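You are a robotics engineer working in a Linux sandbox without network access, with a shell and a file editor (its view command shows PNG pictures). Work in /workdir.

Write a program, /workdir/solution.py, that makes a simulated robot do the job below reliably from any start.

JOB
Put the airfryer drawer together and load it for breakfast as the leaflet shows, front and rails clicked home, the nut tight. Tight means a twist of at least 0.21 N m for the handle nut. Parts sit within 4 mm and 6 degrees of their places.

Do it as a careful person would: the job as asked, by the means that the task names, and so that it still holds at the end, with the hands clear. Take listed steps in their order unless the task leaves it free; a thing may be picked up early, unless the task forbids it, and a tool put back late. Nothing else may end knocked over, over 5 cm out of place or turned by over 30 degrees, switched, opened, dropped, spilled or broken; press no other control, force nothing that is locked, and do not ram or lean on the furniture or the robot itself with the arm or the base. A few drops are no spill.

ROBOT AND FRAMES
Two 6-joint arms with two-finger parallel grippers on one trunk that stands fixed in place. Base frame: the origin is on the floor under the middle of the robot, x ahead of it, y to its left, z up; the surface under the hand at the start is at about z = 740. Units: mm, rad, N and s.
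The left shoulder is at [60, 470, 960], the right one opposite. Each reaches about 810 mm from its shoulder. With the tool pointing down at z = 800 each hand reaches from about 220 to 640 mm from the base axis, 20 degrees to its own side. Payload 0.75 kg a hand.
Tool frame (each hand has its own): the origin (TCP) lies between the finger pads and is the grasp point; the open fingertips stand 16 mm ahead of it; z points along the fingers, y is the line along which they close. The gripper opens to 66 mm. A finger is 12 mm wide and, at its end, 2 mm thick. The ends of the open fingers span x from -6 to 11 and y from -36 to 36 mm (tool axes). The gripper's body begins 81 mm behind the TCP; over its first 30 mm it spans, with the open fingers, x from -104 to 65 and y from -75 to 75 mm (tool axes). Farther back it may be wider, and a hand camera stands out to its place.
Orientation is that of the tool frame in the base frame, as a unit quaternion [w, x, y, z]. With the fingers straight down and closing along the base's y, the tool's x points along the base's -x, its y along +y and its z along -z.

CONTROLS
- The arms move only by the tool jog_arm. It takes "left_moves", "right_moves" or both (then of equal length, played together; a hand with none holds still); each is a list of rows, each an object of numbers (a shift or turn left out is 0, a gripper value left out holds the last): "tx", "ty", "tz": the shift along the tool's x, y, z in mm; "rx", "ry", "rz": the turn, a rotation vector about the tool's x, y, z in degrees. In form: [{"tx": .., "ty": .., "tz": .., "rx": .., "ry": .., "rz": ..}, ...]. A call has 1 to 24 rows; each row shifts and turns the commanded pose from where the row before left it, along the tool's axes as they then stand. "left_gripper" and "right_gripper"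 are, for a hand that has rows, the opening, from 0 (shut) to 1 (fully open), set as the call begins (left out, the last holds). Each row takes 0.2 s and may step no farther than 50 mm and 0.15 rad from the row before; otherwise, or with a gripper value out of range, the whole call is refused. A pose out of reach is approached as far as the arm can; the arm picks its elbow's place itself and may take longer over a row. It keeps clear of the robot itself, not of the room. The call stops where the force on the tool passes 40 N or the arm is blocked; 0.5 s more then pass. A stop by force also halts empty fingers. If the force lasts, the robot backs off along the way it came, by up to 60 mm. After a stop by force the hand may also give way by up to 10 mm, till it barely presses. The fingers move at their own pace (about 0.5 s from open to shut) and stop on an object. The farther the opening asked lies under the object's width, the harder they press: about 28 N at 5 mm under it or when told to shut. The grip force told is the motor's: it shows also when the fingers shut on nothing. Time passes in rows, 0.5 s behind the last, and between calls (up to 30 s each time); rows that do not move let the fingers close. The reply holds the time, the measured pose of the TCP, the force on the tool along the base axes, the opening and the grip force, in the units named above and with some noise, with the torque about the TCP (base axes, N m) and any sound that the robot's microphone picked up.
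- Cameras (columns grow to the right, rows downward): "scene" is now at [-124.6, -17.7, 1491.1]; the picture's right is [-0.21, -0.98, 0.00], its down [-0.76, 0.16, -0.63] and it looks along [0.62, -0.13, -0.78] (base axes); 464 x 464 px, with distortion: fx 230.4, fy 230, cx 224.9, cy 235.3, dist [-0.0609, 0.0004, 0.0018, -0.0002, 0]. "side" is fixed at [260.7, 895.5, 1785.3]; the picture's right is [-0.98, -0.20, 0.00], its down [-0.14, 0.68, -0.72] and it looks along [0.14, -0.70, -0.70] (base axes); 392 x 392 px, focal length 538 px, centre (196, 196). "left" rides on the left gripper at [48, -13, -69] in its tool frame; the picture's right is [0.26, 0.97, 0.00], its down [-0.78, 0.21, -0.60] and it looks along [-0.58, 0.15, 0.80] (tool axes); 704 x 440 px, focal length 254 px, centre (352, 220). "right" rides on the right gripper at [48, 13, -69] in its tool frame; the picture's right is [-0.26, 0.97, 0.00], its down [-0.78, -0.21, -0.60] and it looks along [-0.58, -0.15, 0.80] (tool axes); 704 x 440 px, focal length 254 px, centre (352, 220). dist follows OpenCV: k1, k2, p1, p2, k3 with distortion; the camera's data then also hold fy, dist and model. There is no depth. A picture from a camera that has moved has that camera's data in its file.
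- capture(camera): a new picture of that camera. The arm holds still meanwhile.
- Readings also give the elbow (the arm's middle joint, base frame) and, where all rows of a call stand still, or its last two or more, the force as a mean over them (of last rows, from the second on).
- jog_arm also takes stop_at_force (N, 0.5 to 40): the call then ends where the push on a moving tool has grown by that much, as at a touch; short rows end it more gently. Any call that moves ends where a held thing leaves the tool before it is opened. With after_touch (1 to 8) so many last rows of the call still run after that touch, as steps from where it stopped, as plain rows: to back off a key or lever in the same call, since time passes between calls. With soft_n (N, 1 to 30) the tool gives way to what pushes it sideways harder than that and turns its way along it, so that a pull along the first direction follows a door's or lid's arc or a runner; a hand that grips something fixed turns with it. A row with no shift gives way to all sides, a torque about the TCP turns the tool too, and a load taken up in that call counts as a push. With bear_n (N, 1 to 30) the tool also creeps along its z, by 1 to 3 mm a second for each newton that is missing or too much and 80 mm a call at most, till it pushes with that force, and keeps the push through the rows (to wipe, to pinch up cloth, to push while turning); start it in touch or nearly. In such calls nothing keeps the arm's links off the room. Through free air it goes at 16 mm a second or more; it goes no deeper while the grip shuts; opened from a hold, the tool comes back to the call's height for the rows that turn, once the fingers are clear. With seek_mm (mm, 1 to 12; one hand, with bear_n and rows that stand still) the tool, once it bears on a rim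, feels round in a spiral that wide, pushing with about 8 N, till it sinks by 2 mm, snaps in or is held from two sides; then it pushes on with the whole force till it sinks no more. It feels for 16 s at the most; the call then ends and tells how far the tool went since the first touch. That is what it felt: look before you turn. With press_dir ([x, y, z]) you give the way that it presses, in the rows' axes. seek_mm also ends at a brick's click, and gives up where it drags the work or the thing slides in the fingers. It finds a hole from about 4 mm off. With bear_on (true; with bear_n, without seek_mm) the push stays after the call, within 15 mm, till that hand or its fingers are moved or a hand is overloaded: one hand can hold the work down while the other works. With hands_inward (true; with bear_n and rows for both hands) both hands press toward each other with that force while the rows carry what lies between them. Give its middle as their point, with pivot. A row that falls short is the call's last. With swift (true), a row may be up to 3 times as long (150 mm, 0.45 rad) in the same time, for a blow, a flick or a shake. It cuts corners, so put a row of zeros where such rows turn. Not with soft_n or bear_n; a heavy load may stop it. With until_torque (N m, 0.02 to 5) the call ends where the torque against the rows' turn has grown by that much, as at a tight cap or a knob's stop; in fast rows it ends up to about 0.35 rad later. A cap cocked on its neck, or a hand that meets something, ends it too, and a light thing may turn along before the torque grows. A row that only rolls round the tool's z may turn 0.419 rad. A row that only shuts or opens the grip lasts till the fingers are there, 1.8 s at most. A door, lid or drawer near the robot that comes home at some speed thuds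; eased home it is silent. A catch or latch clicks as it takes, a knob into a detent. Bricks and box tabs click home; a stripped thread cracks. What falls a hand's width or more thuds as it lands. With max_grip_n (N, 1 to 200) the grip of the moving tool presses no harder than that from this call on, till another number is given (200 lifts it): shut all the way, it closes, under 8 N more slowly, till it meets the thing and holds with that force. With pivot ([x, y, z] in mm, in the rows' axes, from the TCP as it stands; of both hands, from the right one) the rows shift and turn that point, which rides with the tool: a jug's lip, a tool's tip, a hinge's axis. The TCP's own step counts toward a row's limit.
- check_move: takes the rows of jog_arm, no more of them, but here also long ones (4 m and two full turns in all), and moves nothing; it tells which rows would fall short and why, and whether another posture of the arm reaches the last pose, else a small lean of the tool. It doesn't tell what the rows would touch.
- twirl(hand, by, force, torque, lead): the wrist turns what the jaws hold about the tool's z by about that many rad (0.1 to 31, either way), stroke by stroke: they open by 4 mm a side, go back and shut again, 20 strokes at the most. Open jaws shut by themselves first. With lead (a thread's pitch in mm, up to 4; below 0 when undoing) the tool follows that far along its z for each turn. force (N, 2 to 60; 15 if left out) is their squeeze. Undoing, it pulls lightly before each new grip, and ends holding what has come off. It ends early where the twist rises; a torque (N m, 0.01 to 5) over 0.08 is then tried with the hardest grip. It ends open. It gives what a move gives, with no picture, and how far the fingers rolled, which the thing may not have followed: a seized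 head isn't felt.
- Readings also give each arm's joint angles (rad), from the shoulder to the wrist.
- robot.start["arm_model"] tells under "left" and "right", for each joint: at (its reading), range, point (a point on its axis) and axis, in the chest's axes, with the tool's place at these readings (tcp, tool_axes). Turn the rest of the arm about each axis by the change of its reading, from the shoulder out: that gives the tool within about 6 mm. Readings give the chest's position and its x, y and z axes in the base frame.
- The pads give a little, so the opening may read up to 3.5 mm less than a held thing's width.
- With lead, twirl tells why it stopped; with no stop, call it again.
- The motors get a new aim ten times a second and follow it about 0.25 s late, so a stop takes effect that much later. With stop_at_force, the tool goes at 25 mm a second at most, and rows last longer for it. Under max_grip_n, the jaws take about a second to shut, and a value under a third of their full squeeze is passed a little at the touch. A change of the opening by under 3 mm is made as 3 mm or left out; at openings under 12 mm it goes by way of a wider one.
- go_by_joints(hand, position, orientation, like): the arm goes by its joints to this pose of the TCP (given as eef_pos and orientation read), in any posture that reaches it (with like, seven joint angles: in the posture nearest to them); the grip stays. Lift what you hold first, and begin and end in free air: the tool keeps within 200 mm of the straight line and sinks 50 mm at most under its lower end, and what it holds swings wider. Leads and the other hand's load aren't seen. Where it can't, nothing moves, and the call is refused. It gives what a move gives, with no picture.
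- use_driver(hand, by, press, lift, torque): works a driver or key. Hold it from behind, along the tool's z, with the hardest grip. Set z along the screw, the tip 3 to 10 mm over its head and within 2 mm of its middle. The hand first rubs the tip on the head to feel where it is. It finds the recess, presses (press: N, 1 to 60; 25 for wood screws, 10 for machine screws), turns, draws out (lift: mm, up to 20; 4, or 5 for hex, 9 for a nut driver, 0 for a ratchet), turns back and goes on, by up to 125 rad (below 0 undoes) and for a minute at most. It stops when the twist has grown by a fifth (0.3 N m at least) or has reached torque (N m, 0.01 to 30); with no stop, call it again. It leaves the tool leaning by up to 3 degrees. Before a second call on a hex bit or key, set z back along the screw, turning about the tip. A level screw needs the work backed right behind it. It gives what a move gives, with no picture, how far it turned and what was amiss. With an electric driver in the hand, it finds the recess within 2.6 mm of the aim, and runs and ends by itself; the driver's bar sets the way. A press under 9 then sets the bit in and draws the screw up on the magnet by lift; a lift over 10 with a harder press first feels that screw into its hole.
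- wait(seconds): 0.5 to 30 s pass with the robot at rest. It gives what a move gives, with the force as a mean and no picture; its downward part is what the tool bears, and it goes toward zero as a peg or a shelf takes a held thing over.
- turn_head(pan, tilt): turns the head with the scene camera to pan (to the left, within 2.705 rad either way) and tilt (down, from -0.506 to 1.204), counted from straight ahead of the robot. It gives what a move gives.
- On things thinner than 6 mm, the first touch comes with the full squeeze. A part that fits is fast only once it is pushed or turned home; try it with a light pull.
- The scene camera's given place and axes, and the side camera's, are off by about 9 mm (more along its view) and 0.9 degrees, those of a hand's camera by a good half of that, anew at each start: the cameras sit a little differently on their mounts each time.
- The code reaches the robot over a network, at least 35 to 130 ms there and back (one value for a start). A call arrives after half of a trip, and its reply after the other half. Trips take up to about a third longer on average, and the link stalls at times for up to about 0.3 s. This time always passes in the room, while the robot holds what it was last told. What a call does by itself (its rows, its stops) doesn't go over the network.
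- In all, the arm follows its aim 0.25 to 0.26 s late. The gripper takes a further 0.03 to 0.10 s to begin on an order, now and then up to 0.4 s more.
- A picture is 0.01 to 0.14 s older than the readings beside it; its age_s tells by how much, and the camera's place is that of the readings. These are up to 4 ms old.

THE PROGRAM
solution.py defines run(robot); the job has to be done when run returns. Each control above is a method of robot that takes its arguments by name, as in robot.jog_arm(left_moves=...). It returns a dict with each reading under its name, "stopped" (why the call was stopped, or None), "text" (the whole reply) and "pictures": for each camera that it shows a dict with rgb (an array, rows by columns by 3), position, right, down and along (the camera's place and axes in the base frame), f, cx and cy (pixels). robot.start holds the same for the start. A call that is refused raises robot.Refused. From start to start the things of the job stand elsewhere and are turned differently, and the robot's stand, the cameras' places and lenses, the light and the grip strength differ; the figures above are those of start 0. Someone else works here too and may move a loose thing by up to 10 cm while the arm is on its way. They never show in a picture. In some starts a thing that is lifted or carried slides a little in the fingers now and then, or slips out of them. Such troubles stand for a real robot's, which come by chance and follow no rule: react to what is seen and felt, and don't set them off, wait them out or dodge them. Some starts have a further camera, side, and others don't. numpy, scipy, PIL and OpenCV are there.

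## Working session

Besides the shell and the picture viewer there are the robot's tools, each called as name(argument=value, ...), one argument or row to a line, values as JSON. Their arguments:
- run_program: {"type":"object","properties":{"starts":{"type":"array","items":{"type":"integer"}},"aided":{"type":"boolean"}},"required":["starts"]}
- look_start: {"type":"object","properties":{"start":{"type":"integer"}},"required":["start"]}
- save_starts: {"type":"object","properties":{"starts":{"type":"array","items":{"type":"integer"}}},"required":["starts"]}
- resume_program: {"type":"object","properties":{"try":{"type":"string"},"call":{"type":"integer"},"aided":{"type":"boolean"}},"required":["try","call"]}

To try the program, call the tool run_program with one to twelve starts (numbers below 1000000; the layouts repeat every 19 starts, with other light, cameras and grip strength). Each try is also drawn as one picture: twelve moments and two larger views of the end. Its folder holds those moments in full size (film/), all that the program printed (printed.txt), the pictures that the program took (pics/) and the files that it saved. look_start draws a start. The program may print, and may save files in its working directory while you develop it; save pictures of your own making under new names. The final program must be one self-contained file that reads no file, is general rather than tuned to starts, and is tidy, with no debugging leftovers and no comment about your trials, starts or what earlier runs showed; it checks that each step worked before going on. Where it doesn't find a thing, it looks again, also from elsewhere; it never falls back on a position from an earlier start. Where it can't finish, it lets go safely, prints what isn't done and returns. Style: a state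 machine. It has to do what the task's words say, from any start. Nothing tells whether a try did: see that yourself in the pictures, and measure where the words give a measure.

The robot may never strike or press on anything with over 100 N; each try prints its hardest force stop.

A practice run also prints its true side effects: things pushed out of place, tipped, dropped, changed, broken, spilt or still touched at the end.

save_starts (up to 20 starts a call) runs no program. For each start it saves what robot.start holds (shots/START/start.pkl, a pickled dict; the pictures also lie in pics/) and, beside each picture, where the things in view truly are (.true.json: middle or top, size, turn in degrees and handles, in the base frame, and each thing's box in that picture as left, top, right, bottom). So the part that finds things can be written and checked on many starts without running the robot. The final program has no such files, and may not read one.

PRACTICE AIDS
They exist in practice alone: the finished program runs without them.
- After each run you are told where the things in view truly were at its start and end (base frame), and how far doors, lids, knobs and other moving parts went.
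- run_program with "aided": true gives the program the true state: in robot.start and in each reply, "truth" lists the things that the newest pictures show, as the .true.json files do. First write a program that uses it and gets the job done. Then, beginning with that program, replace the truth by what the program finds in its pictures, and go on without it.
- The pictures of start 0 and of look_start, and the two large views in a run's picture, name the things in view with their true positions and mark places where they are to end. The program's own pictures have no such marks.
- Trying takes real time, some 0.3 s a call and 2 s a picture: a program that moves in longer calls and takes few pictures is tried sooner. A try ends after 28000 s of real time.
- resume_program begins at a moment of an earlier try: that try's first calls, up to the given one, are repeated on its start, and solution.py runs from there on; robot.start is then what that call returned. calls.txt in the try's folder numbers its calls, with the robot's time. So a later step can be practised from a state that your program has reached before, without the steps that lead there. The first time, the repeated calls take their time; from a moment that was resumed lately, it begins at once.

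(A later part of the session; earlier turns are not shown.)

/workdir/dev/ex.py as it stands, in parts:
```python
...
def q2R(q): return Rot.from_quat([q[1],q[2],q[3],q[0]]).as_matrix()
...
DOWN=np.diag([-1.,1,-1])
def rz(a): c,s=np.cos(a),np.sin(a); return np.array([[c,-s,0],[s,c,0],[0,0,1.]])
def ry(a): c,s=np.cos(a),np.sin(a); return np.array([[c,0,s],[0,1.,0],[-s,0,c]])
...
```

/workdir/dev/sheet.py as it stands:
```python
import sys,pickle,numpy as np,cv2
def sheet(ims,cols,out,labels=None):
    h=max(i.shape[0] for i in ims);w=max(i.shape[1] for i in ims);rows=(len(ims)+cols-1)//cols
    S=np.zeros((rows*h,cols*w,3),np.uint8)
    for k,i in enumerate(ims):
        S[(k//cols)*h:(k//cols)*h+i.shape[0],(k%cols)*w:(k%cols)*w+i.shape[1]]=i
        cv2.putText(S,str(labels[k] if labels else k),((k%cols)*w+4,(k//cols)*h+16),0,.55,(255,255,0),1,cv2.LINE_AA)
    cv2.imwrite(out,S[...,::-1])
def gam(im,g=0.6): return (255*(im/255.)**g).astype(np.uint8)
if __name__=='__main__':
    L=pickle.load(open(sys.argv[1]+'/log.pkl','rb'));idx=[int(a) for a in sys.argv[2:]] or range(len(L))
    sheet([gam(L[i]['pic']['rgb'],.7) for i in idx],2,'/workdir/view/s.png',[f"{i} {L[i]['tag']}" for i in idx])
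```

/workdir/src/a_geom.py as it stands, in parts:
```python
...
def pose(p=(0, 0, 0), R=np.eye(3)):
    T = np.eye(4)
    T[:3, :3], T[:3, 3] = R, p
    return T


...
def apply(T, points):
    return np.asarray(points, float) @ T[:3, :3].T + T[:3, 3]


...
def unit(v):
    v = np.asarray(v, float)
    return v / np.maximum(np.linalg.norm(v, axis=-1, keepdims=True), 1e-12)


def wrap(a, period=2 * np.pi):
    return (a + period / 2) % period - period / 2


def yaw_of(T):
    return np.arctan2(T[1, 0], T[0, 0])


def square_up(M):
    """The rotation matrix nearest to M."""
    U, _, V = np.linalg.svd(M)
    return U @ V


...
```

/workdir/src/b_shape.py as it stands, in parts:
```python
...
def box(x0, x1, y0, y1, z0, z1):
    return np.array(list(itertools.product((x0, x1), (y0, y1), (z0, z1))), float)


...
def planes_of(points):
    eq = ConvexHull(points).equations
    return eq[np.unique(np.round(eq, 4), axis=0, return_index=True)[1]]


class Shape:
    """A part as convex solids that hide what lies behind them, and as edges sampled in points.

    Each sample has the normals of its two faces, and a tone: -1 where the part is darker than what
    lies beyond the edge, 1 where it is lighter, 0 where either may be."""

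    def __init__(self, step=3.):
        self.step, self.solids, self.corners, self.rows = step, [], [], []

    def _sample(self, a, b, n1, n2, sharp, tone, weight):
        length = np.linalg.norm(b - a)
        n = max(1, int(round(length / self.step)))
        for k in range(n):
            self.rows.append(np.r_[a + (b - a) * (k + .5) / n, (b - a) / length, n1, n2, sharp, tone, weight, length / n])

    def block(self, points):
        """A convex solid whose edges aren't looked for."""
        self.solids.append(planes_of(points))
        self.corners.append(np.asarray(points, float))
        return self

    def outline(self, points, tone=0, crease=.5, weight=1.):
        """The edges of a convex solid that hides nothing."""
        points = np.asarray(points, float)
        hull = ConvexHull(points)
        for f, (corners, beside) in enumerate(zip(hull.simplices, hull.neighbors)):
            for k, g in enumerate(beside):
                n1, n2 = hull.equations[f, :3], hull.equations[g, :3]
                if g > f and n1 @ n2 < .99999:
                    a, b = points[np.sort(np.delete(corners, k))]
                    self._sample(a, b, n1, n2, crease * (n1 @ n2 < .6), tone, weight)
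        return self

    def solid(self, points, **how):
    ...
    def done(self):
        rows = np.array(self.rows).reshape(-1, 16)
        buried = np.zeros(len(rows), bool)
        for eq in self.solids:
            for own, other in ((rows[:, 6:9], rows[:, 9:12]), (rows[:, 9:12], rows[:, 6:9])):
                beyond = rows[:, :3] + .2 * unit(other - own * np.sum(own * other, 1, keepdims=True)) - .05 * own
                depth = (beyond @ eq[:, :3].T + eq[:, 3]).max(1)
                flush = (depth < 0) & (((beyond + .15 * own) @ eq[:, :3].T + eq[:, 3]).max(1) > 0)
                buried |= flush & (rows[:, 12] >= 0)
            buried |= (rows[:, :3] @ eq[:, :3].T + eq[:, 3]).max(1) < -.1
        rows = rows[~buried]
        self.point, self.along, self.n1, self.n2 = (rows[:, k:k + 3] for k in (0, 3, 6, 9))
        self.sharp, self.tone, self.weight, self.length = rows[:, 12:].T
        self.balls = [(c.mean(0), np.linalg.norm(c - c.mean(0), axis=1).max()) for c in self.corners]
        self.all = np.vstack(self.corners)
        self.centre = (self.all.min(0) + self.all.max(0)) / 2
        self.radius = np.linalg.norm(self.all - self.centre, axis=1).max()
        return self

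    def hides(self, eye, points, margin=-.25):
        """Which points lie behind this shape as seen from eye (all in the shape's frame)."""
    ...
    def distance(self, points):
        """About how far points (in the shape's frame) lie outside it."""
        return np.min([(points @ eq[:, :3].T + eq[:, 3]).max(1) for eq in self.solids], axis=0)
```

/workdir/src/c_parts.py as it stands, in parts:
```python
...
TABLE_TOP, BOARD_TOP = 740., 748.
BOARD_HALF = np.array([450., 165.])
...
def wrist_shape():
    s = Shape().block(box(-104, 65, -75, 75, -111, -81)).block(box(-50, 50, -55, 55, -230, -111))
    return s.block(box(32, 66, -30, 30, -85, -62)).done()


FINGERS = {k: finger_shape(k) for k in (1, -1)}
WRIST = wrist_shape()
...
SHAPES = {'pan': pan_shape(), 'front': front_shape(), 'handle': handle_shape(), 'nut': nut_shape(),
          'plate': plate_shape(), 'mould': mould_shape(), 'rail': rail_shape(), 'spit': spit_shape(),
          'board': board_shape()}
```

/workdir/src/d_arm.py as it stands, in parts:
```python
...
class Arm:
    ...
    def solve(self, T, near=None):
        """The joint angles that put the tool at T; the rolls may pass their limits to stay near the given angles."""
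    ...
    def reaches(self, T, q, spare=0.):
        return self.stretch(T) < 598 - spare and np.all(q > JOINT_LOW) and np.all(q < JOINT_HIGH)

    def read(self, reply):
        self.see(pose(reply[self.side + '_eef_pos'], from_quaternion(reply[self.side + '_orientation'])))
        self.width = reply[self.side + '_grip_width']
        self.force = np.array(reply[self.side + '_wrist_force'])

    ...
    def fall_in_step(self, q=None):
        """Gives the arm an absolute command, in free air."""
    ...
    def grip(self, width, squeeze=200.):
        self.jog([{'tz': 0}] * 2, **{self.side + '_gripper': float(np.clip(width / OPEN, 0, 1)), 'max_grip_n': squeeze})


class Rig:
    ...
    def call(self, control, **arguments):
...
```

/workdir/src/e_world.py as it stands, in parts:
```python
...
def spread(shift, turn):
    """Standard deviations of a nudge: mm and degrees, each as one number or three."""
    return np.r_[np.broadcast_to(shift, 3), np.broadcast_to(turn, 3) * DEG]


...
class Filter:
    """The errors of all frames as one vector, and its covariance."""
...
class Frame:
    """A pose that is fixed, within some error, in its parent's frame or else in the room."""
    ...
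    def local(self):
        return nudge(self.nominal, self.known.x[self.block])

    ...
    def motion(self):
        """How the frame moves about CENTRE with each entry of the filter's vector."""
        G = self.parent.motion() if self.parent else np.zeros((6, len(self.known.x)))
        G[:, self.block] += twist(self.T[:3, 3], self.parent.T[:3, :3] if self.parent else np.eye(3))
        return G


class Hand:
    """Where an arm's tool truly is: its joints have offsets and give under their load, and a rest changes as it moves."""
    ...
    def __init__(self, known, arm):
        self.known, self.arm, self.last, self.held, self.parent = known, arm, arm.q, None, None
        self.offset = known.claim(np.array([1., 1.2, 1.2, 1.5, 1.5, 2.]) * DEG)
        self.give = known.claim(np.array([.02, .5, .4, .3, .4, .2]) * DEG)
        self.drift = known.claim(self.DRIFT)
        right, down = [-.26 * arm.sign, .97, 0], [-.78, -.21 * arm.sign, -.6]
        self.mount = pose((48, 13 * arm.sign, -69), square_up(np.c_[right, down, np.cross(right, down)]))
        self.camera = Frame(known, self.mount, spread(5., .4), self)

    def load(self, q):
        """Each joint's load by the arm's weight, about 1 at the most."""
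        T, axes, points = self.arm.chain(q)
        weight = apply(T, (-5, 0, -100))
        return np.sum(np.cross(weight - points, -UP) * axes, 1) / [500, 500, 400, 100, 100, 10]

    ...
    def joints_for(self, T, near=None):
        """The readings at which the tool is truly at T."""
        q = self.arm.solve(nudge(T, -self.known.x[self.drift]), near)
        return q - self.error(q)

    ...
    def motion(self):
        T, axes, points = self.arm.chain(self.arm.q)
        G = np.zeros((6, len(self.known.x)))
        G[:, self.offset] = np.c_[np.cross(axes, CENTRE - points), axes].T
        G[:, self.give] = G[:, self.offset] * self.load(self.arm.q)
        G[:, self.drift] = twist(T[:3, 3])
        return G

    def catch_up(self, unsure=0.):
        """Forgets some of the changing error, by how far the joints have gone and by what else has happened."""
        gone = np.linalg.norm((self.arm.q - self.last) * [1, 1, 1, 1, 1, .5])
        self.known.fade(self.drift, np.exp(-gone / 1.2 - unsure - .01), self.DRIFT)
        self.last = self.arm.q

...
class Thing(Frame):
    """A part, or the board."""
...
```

```bash
cd /workdir; python3 - <<'E'
import pickle,numpy as np,sys
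sys.path.insert(0,'/workdir/dev')
from ex import *
np.set_printoptions(precision=4)
for h in('left','right'):
  M=[]
  for f in [f'runs/006_start{s}' for s in range(8)]+['runs/005_start0']:
   for l in pickle.load(open(f+'/log.pkl','rb')):
    if l['cam']!=h: continue
    st=l['read'];p=l['pic'];R=q2R(st[h+'_orientation'])
    M.append(np.r_[R.T@(p['position']-st[h+'_eef_pos']),(R.T@np.c_[p['right'],p['down'],p['along']]).T.ravel()])
  print(len(M),np.median(M,0),np.std(M,0))
E
cat > src/f_sight.py <<'E'
# ---------------------------------------------------------------- pictures and the edges in them

BINS = 16


class Picture:
    def __init__(self, data, camera):
        self.camera, self.rgb = camera, np.asarray(data['rgb'])
        self.smooth = cv2.GaussianBlur(self.rgb.astype(np.float32), (0, 0), .6)
        self.size = np.array(self.rgb.shape[1::-1])
        self.focal = np.array([data['f'], data.get('fy', data['f'])])
        self.middle = np.array([data['cx'], data['cy']]) - .5
        self.bend = data.get('dist')
        grey = self.smooth.mean(2)
        self.grain = max(1.2, 4 * float(np.median(np.abs(grey[1:] - grey[:-1]))))
        self._gaps = None

    def project(self, X):
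        """Pixels of points in the camera's frame."""
        xy = X[..., :2] / np.maximum(X[..., 2:], 1.)
        if self.bend is not None:
            k1, k2, p1, p2 = self.bend[:4]
            x, y = np.clip(xy[..., 0], -1.6, 1.6), np.clip(xy[..., 1], -1.6, 1.6)
            r2 = x * x + y * y
            k = 1 + r2 * (k1 + r2 * k2)
            xy = np.stack([x * k + 2 * p1 * x * y + p2 * (r2 + 2 * x * x), y * k + 2 * p2 * x * y + p1 * (r2 + 2 * y * y)], -1)
        return xy * self.focal + self.middle

    def within(self, uv, border=3):
        return np.all((uv > border) & (uv < self.size - 1 - border), -1)

    def colour_at(self, uv):
        uv = np.clip(np.round(uv).astype(int), 0, self.size - 1)
        return self.smooth[uv[..., 1], uv[..., 0]]

    def edges_across(self, uv, normal, tone, reach):
        """For each pixel, the places along its normal where an edge crosses, and how clear each is."""
        s = np.arange(-reach - 1, reach + 1.01, .5)
        profile = 0
        for aside in (-1.5, 0, 1.5):
            p = ((uv + aside * normal[:, ::-1] * [-1, 1])[:, None] + s[:, None] * normal[:, None]).astype(np.float32)
            profile = profile + cv2.remap(self.smooth, p, None, cv2.INTER_LINEAR, borderMode=cv2.BORDER_REPLICATE) / 3
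        step = profile[:, 2:] - profile[:, :-2]
        light = step.mean(2)
        hue = np.linalg.norm(step - light[..., None], axis=2)
        g = np.hypot(np.where(light * tone[:, None] > 0, .3 * light, light), .8 * hue)
        before, here, after = g[:, :-2], g[:, 1:-1], g[:, 2:]
        place = s[2:-2] + .5 * np.clip(.5 * (before - after) / np.minimum(before - 2 * here + after, -1e-6), -.5, .5)
        contrast = here / (self.grain + .04 * profile[:, 2:-2].mean(2))
        return place, ((here > before) & (here >= after)) * contrast ** 2 / (1 + contrast ** 2)

    @property
    def gaps(self):
        """Each pixel's distance to the next edge: by the way to its light side, then by its direction alone."""
        if self._gaps is None:
            dx, dy = (cv2.Sobel(self.smooth, cv2.CV_32F, *way, scale=.125) for way in ((1, 0), (0, 1)))
            best = np.argmax(dx * dx + dy * dy, 2)[..., None]
            scale = 100 / (self.grain + .04 * self.smooth.mean(2))
            dx, dy = (np.take_along_axis(d, best, 2)[..., 0] * scale for d in (dx, dy))
            edge = cv2.Canny(*(np.clip(d, -3e4, 3e4).astype(np.int16) for d in (dx, dy)), 90, 140, L2gradient=True) > 0
            turn = np.arctan2(dy, dx) * BINS / (2 * np.pi)
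            gaps = [cv2.distanceTransform((~(edge & (np.abs(wrap(turn - b, BINS)) < .9))).astype(np.uint8), cv2.DIST_L2, 3)
                    for b in range(BINS)]
            self._gaps = np.minimum(gaps + [np.minimum(gaps[b], gaps[b - BINS // 2]) for b in range(BINS)], 60)
        return self._gaps

    def match(self, edges, poses, blur):
        """How well edges lie on the picture's own, for each of many poses of their frame in the camera's."""
        scores = []
        for T in np.array_split(poses.astype(np.float32), len(poses) // 2000 + 1):
            turn = T[:, :3, :3].transpose(0, 2, 1)
            X = edges.point.astype(np.float32) @ turn + T[:, None, :3, 3]
            across = np.cross(X, edges.along.astype(np.float32) @ turn)
            across *= np.sign(np.sum(across * (edges.out.astype(np.float32) @ turn), -1, keepdims=True))
            way = np.round(np.arctan2(across[..., 1], across[..., 0]) * BINS / (2 * np.pi)).astype(int)
            layer = np.where(edges.tone == 0, BINS + way % BINS, (way + (edges.tone > 0) * (BINS // 2)) % BINS)
            uv = self.project(X)
            pixel = np.clip(uv + .5, 0, self.size - 1).astype(int)
            near = np.exp(-.5 * np.square(self.gaps[layer, pixel[..., 1], pixel[..., 0]] / blur))
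            scores.append(np.where(self.within(uv), near, .3) @ edges.weight / edges.weight.sum())
        return np.concatenate(scores)


class Edges:
    """Samples of edges in some frame: each one's point, direction, way out of the part, tone and weight."""

    def __init__(self, point, along, out, tone, weight):
        self.point, self.along, self.out, self.tone, self.weight = point, along, out, tone, weight

    def __len__(self):
        return len(self.point)

    def pick(self, chosen):
        return Edges(self.point[chosen], self.along[chosen], self.out[chosen], self.tone[chosen], self.weight[chosen])

    def thinned(self, most):
        """At most so many samples of equal weight."""
        total = np.cumsum(self.weight)
        if len(self) <= most:
            return self
        few = self.pick(np.searchsorted(total, (np.arange(most) + .5) / most * total[-1]))
        few.weight = np.full(most, total[-1] / most)
        return few

    def moved(self, T):
        return Edges(apply(T, self.point), self.along @ T[:3, :3].T, self.out @ T[:3, :3].T, self.tone, self.weight)

    @staticmethod
    def joined(many):
        return Edges(*(np.concatenate([getattr(e, key) for e in many]) for key in ('point', 'along', 'out', 'tone', 'weight')))


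def edges_of(shape, eye, focal):
    """The edges that a shape shows to an eye in its frame, weighted by their length in pixels."""
    view = eye - shape.point
    first, second = np.sum(unit(view) * shape.n1, 1), np.sum(unit(view) * shape.n2, 1)
    mark = shape.sharp < 0
    crease = (first > 0) & (second > 0) & (shape.sharp > 0)
    pixels = focal * shape.length * np.linalg.norm(np.cross(unit(view), shape.along), axis=1) / np.linalg.norm(view, axis=1)
    edges = Edges(shape.point, shape.along, shape.n1 * ~mark[:, None] + shape.n2, np.where(crease, 0, shape.tone),
                  np.where(crease, shape.sharp, 1) * shape.weight * np.minimum(pixels, 8) / 8)
    edges = edges.pick(np.where(mark, first > .15, crease | (first * second < 0)))
    return edges.pick(~shape.hides(eye, edges.point))


def finger_edges(width, eye):
    """The edges of both fingers in the tool's frame, but for the inner ones of a finger that turns its face away."""
    rows = []
    for k in (1, -1):
        for n, (a, b, out) in enumerate(FINGER_EDGES):
            if n == 2 or k * eye[1] < width / 2 - 8:
                for t in np.linspace(.04, .96, 5 if n == 0 else 14):
                    rows.append(np.r_[(a + (b - a) * t + [0, width / 2, 0]) * [1, k, 1], unit(b - a) * [1, k, 1], out])
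    rows = np.array(rows)
    return Edges(rows[:, :3], rows[:, 3:6], rows[:, 6:], np.full(len(rows), -1), np.ones(len(rows)))


class Trace:
    """The edges of one frame in one picture, as the filter now has them, and the picture's edges beside them."""

    def __init__(self, picture, frame, edges, reach=0):
        C, room = picture.camera.T, edges.moved(frame.T)
        X = apply(inv(C), room.point)
        uv = picture.project(X)
        along = unit(picture.project(X + .1 * room.along @ C[:3, :3]) - uv)
        normal = along[:, ::-1] * [-1, 1]
        normal *= np.sign(np.sum(normal * (picture.project(X + .1 * room.out @ C[:3, :3]) - uv), 1) + 1e-12)[:, None]
        slope = picture.focal[0] / X[:, 2:] * np.c_[normal, -np.sum(normal * X[:, :2], 1) / X[:, 2]] @ C[:3, :3].T
        self.J, self.weight, self.uv = np.c_[slope, np.cross(room.point - CENTRE, slope)], edges.weight, uv
        self.G = frame.motion() - picture.camera.motion()
        if reach:
            self.place, self.clear = picture.edges_across(uv, normal, edges.tone, reach)

    def doubt(self, P):
        """By how many pixels the edges may be off."""
        return np.sqrt(np.average(np.sum(self.J @ (self.G @ P @ self.G.T) * self.J, 1), weights=self.weight))

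    def pull(self, shift, blur):
        """Where the picture's edges draw each sample from the given shift, and how surely."""
        off = self.place - shift[:, None]
        near = self.clear * np.exp(-.5 * np.square(off / blur))
        total = near.sum(1)
        return shift + (near * off).sum(1) / (total + 1e-9), total / (total + .15)


def fit(known, picture, edges, start=None, doubt=None):
    """Updates the filter so that the edges of some frames lie on the picture's; tells what share of each does."""
    prior, frames = known.x.copy(), list(edges)
    if start is not None:
        known.x = start.copy()
    blurs = np.array([np.clip(doubt or Trace(picture, f, edges[f]).doubt(known.P), 1.2, 7) for f in frames])
    while True:
        traces = [Trace(picture, f, edges[f], int(2.5 * b + 1.5)) for f, b in zip(frames, blurs)]
        G = np.vstack([t.G for t in traces])
        cross = known.P @ G.T
        S, linear, shift = G @ cross, G @ (known.x - prior), np.zeros(len(G))
        for _ in range(4):
            H, b, support = np.zeros((len(G), len(G))), np.zeros(len(G)), {}
            for k, (frame, trace, blur) in enumerate(zip(frames, traces, blurs)):
                own = slice(6 * k, 6 * k + 6)
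                target, sure = trace.pull(trace.J @ shift[own], blur)
                support[frame] = float(np.average(sure, weights=trace.weight))
                weight = sure * trace.weight / blur ** 2 / (1 + trace.weight.sum() / 150)
                H[own, own], b[own] = trace.J.T @ (trace.J * weight[:, None]), trace.J.T @ (weight * target)
            gain = np.linalg.inv(np.eye(len(G)) + H @ S)
            change = cross @ (gain @ (b + H @ linear))
            shift = G @ change - linear
        known.x = prior + change
        if blurs.max() <= .8:
            P = known.P - cross @ gain @ H @ cross.T
            known.P = (P + P.T) / 2
            return support
        blurs = np.maximum(blurs * .72, .8)
E
```

```text
47 [ 47.9288 -12.6846 -69.6116   0.2558   0.9668   0.0003  -0.7757   0.2053  -0.5967  -0.5769   0.1528   0.8025] [0.1847 0.2543 0.305  0.001  0.0003 0.0011 0.0006 0.001  0.0008 0.0008 0.0012 0.0006]
64 [ 48.1142  12.0327 -69.1373  -0.2559   0.9667  -0.0001  -0.7759  -0.2053  -0.5966  -0.5767  -0.1526   0.8026] [0.3659 0.5146 0.387  0.0007 0.0002 0.0013 0.0006 0.0008 0.0007 0.0007 0.0012 0.0005]
```

```bash
cd /workdir; sed -i 's/right, down = \[-.26 \* arm.sign, .97, 0\], \[-.78, -.21 \* arm.sign, -.6\]/right, down = [-.256 * arm.sign, .9667, 0], [-.7757, -.2054 * arm.sign, -.5967]/; s/pose((48, 13 \* arm.sign, -69)/pose((47.8, 12.6 * arm.sign, -69.3)/' src/e_world.py; python3 - <<'E'
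import sys,pickle;sys.path.insert(0,'dev')
from sheet import *
ims=[pickle.load(open(f'shots/{s}/start.pkl','rb'))['pictures']['scene']['rgb'][110:340,50:400] for s in range(16)]
sheet(ims,4,'view/s.png')
E
```

```text
(no output)
```

View /workdir/view/s.png

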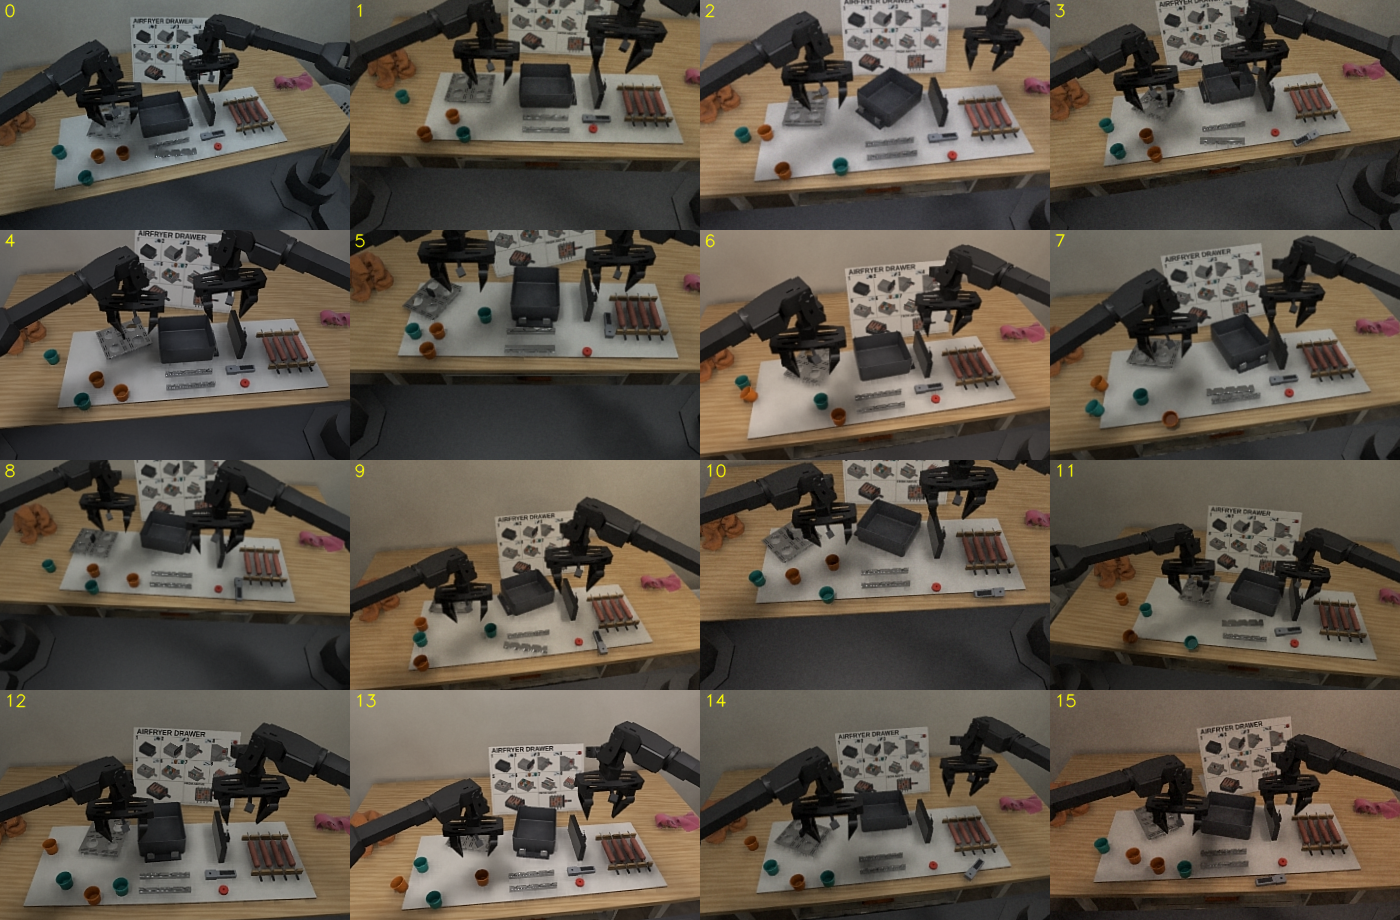

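```bash
cd /workdir; python3 - <<'E'
import json,glob
for s in range(19):
    T={}
    for f in glob.glob(f'shots/{s}/pics/*.true.json'):
        for t in json.load(open(f))['things']: T[t['name']]=t
    b=T['white kitchen board']['centre']
    print(s,[(n,t['centre'][0]-b[0],t['centre'][1]-b[1],t['size'],t['yaw']) for n,t in T.items() if not any(k in n for k in('pan','handle','plate','mould','spit','front','rail','board'))])
E
python3 - <<'E'
s=open('/workdir/src/b_shape.py').read()
s=s.replace('''        self.solids.append(planes_of(points))
        self.corners.append(np.asarray(points, float))
        return self
''','''        self.solids.append(planes_of(points))
        self.corners.append(np.asarray(points, float))
        self.skin += [np.linspace(a, b, int(np.linalg.norm(b - a) / self.step) + 2) for a, b, _, _ in hull_edges(points)]
        return self
''')
s=s.replace('''        points = np.asarray(points, float)
        hull = ConvexHull(points)
        for f, (corners, beside) in enumerate(zip(hull.simplices, hull.neighbors)):
            for k, g in enumerate(beside):
                n1, n2 = hull.equations[f, :3], hull.equations[g, :3]
                if g > f and n1 @ n2 < .99999:
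                    a, b = points[np.sort(np.delete(corners, k))]
                    self._sample(a, b, n1, n2, crease * (n1 @ n2 < .6), tone, weight)
        return self
''','''        for a, b, n1, n2 in hull_edges(points):
            self._sample(a, b, n1, n2, crease * (n1 @ n2 < .6), tone, weight)
        return self
''')
s=s.replace('''class Shape:''','''def hull_edges(points):
    """The edges of a convex solid: two ends and the normals of two faces."""
    points = np.asarray(points, float)
    hull = ConvexHull(points)
    for f, (corners, beside) in enumerate(zip(hull.simplices, hull.neighbors)):
        for k, g in enumerate(beside):
            n1, n2 = hull.equations[f, :3], hull.equations[g, :3]
            if g > f and n1 @ n2 < .99999:
                yield (*points[np.sort(np.delete(corners, k))], n1, n2)


class Shape:''')
s=s.replace("self.step, self.solids, self.corners, self.rows = step, [], [], []","self.step, self.solids, self.corners, self.skin, self.rows, self.views = step, [], [], [], [], {}")
s=s.replace('''        self.all = np.vstack(self.corners)
''','''        self.all, skin = np.vstack(self.corners), np.vstack(self.skin)
        self.skin = skin[np.unique(np.round(skin / (.6 * self.step)), axis=0, return_index=True)[1]]
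''')
s+='''

def gap(a, A, b, B, enough=30.):
    """About how far two shapes at the poses A and B are apart, or at least enough."""
    least = enough
    if np.linalg.norm(apply(A, a.centre) - apply(B, b.centre)) < a.radius + b.radius + enough:
        for one, other, T in ((a, b, inv(B) @ A), (b, a, inv(A) @ B)):
            points = apply(T, one.skin)
            points = points[np.all((points > other.low - least) & (points < other.high + least), 1)]
            if len(points):
                least = min(least, other.distance(points).min())
    return least
'''
s=s.replace("        self.centre = (self.all.min(0) + self.all.max(0)) / 2\n","        self.low, self.high = self.all.min(0), self.all.max(0)\n        self.centre = (self.low + self.high) / 2\n")
open('/workdir/src/b_shape.py','w').write(s)
s=open('/workdir/src/c_parts.py').read()
s=s.replace("s = Shape().block(box(-104, 65","s = Shape(10.).block(box(-104, 65")
open('/workdir/src/c_parts.py','w').write(s)
E
cat > src/g_world.py <<'E'
# ---------------------------------------------------------------- the world: hands, parts, and looking at them

AIM_PIXEL = np.array([0., -.42, 1.])


class World:
    def __init__(self, robot):
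        self.rig, self.known, self.rng = Rig(robot), Filter(), np.random.default_rng(0)
        self.hands = {side: Hand(self.known, arm) for side, arm in self.rig.arms.items()}
        self.scene_camera = None
        self.board, self.pan, self.front, self.handle, self.nut, self.plate = (
            Thing(self.known, kind) for kind in ('board', 'pan', 'front', 'handle', 'nut', 'plate'))
        self.moulds = [Thing(self.known, 'mould', colour + ' mould') for colour in ('teal', 'teal', 'orange', 'orange')]
        self.rails = [Thing(self.known, 'rail') for _ in range(2)]
        self.spits = [Thing(self.known, 'spit') for _ in range(4)]
        self.parts = [self.pan, self.front, self.handle, self.nut, self.plate] + self.moulds + self.rails + self.spits

    @property
    def things(self):
        return [thing for thing in [self.board] + self.parts if thing.found]

    def other(self, hand):
        return self.hands['left' if hand.arm.side == 'right' else 'right']

    # room

    def obstacles(self, but=(), hand=None):
        """Shapes and poses of all that is known, but for some things, what sits on them, and a hand with its load."""
        def left_out(frame):
            return frame is not None and (frame in but or frame is hand or left_out(frame.parent))
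        bodies = [(thing.shape, thing.T) for thing in self.things if not left_out(thing)]
        return bodies + [body for each in self.hands.values() if each is not hand for body in each.bodies()]

    def room(self, bodies, obstacles, need=30.):
        """How far bodies keep from obstacles, the table and what stands behind the board; not told exactly below need."""
        least = 30.
        for shape, T in bodies:
            corners = apply(T, shape.all)
            least = min(least, corners[:, 2].min() - TABLE_TOP)
            if self.board.found:
                behind = apply(inv(self.board.T), corners)
                least = min(least, np.min(BOARD_HALF[1] + 95 + .3 * behind[:, 2] - behind[:, 1]))
            for other, B in obstacles:
                if least < need < 30:
                    return least
                least = gap(shape, T, other, B, least) if least > 0 else least
        return least

    # pictures

    def take(self, hand=None):
        """A picture from a hand's camera, or from the head's."""
        name = hand.arm.side if hand else 'scene'
        data = self.rig.call('capture', camera=name)['pictures'][name]
        C = pose(data['position'], square_up(np.c_[data['right'], data['down'], data['along']]))
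        if hand:
            hand.arm.see(C @ inv(hand.mount))
        elif self.scene_camera is None:
            self.scene_camera = Frame(self.known, C, spread(9., .8))
        for each in self.hands.values():
            each.catch_up()
        return Picture(data, hand.camera if hand else self.scene_camera)

    def in_view(self, picture, thing):
        """The edges of a thing that a picture should show."""
        C, T = picture.camera.T, thing.T
        edges = edges_of(thing.shape, apply(inv(T), C[:3, 3]), picture.focal[0])
        X = apply(inv(C) @ T, edges.point)
        edges = edges.pick((X[:, 2] > 25) & picture.within(picture.project(X)))
        blinds = [(other.shape, other.T, -.25) for other in self.things if other is not thing]
        for hand in self.hands.values():
            blinds += [(shape, B, 1.) for shape, B in hand.bodies()[:2 if picture.camera is hand.camera else 3]]
        for shape, B, margin in blinds:
            if len(edges):
                edges = edges.pick(~shape.hides(apply(inv(B), C[:3, 3]), apply(inv(B) @ T, edges.point), margin))
        return edges.thinned(260) if len(edges) else edges

    def views(self, hand, target, distance, heights=(90, 75, 60), bearings=range(0, 360, 30)):
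        """Poses of the tool from which its camera has target clear of the fingers, with their joint angles."""
        aim = unit(hand.camera.local[:3, :3] @ AIM_PIXEL)
        side = unit(np.cross(aim, UP))
        for height in heights:
            for bearing in bearings if height < 90 else (0,):
                out = rz(bearing * DEG) @ ry(-height * DEG)[:, 0]
                level = rz(bearing * DEG)[:, 1]
                R0 = np.c_[-out, level, np.cross(-out, level)] @ np.c_[aim, side, np.cross(aim, side)].T
                for roll in range(0, 360, 20):
                    R = rot(out * roll * DEG) @ R0
                    T = pose(target + out * distance - R @ hand.camera.local[:3, 3], R)
                    q = hand.joints_for(T)
                    if hand.arm.reaches(T, q, 8):
                        yield T, q, height
E
cat > dev/build.py <<'E'
"""python3 dev/build.py [test]  -> solution.py (with dev/t_<test>.py appended)"""
import sys,glob
def source(): return '\n\n'.join(open(f).read() for f in sorted(glob.glob('/workdir/src/*.py')))
if __name__=='__main__':
    s=source()
    for a in sys.argv[1:]: s+='\n\n'+open(f'/workdir/dev/t_{a}.py').read()
    open('/workdir/solution.py','w').write(s);compile(s,'s','exec');print(s.count('\n'),'lines')
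E
cat > dev/lib.py <<'E'
import glob,sys,pickle,time,json
sys.path.insert(0,'/workdir/dev')
for _f in sorted(glob.glob('/workdir/src/*.py')): exec(compile(open(_f).read(),_f,'exec'),globals())
from sheet import sheet,gam
np.set_printoptions(precision=2,suppress=True,linewidth=170)
E
cat > dev/t_collect.py <<'E'
import pickle
def run(robot):
    w=World(robot);log=[];call=w.rig.call
    def spy(control,**a):
        r=call(control,**a);log.append((control,{k:v for k,v in r.items() if k!='text'}));return r
    w.rig.call=spy;log.append(('start',robot.start))
    for h in w.hands.values():
        a=h.arm;a.fall_in_step(a.solve(pose((450,-430*a.sign,1150),ry(-80*DEG)@DOWN)))
    for h in w.hands.values():
        a=h.arm;a.grip(30);w.take(h);a.grip(66);w.take(h)
    w.take()
    by=[t for t in robot.start['truth'] if 'board' in t['name']] if isinstance(robot.start['truth'],list) else None
    B=np.array(by[0]['centre']) if by else np.array([480,-80,755])
    for h in w.hands.values():
        a=h.arm
        for dx,dy in((0,340),(-70,170),(110,150)):
            tgt=np.array([B[0]+dx,B[1]-a.sign*dy+40,760])
            V=list(w.views(h,tgt,300,heights=(90,78,66,54)))
            T,q,_=min(V,key=lambda v:(90-v[2])/20+abs(v[1][3])*.5+abs(wrap(yaw_of(v[0]),np.pi)))
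            a.fall_in_step(q);w.take(h)
        if a.side=='right':
            V=list(w.views(h,np.array([B[0]+330,B[1]-110,860]),330,heights=(25,),bearings=(180,200)))
            T,q,_=min(V,key=lambda v:abs(v[1][3])+abs(v[1][5]));a.fall_in_step(q);w.take(h)
        a.fall_in_step(a.solve(pose((450,-430*a.sign,1150),ry(-80*DEG)@DOWN)))
    pickle.dump(log,open('log.pkl','wb'))
E
python3 dev/build.py collect; python3 -c "
import sys;sys.path.insert(0,'dev');import time;t=time.time()
from lib import *
print(time.time()-t,{k:(len(s.point),len(s.skin)) for k,s in SHAPES.items()},len(WRIST.skin),len(FINGERS[1].skin))
L=pickle.load(open('runs/005_start0/log.pkl','rb'));print(type(L[0]['truth']),str(L[0]['truth'])[:300])"
```

```text
0 []
1 []
2 []
3 []
4 []
5 []
6 []
7 []
8 []
9 []
10 []
11 []
12 []
13 []
14 []
15 []
16 []
17 []
18 []
938 lines
0.6310110092163086 {'pan': (1237, 1258), 'front': (528, 428), 'handle': (576, 556), 'nut': (80, 208), 'plate': (508, 512), 'mould': (84, 532), 'rail': (506, 544), 'spit': (912, 1132), 'board': (496, 668)} 328 304
<class 'list'> [{'name': 'fryer pan', 'centre': [495.0, -111.0, 789.0], 'size': [213.0, 160.0, 83.0], 'yaw': -90.0, 'tilt': 0, 'foot_top_z': [748.0, 831.0]}, {'name': 'drawer handle', 'centre': [365.0, -280.0, 757.0], 'size': [100.0, 28.0, 18.0], 'yaw': -90.0, 'tilt': 0, 'foot_top_z': [748.0, 766.0]}, {'name': 'cr
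```

```bash
cd /workdir; python3 - <<'E'
s=open('/workdir/src/b_shape.py').read()
s=s.replace("rows[:, :3] + .2 * unit(other - own * np.sum(own * other, 1, keepdims=True)) - .05 * own","rows[:, :3] + .6 * unit(other - own * np.sum(own * other, 1, keepdims=True)) - .03 * own")
open('/workdir/src/b_shape.py','w').write(s)
E
python3 dev/build.py collect; python3 -c "
import sys;sys.path.insert(0,'dev')
from lib import *
print({k:(len(s.point),len(s.skin)) for k,s in SHAPES.items()})"
```

```text
938 lines
{'pan': (1237, 1258), 'front': (528, 428), 'handle': (600, 556), 'nut': (220, 208), 'plate': (508, 512), 'mould': (504, 532), 'rail': (506, 544), 'spit': (952, 1132), 'board': (496, 668)}
```

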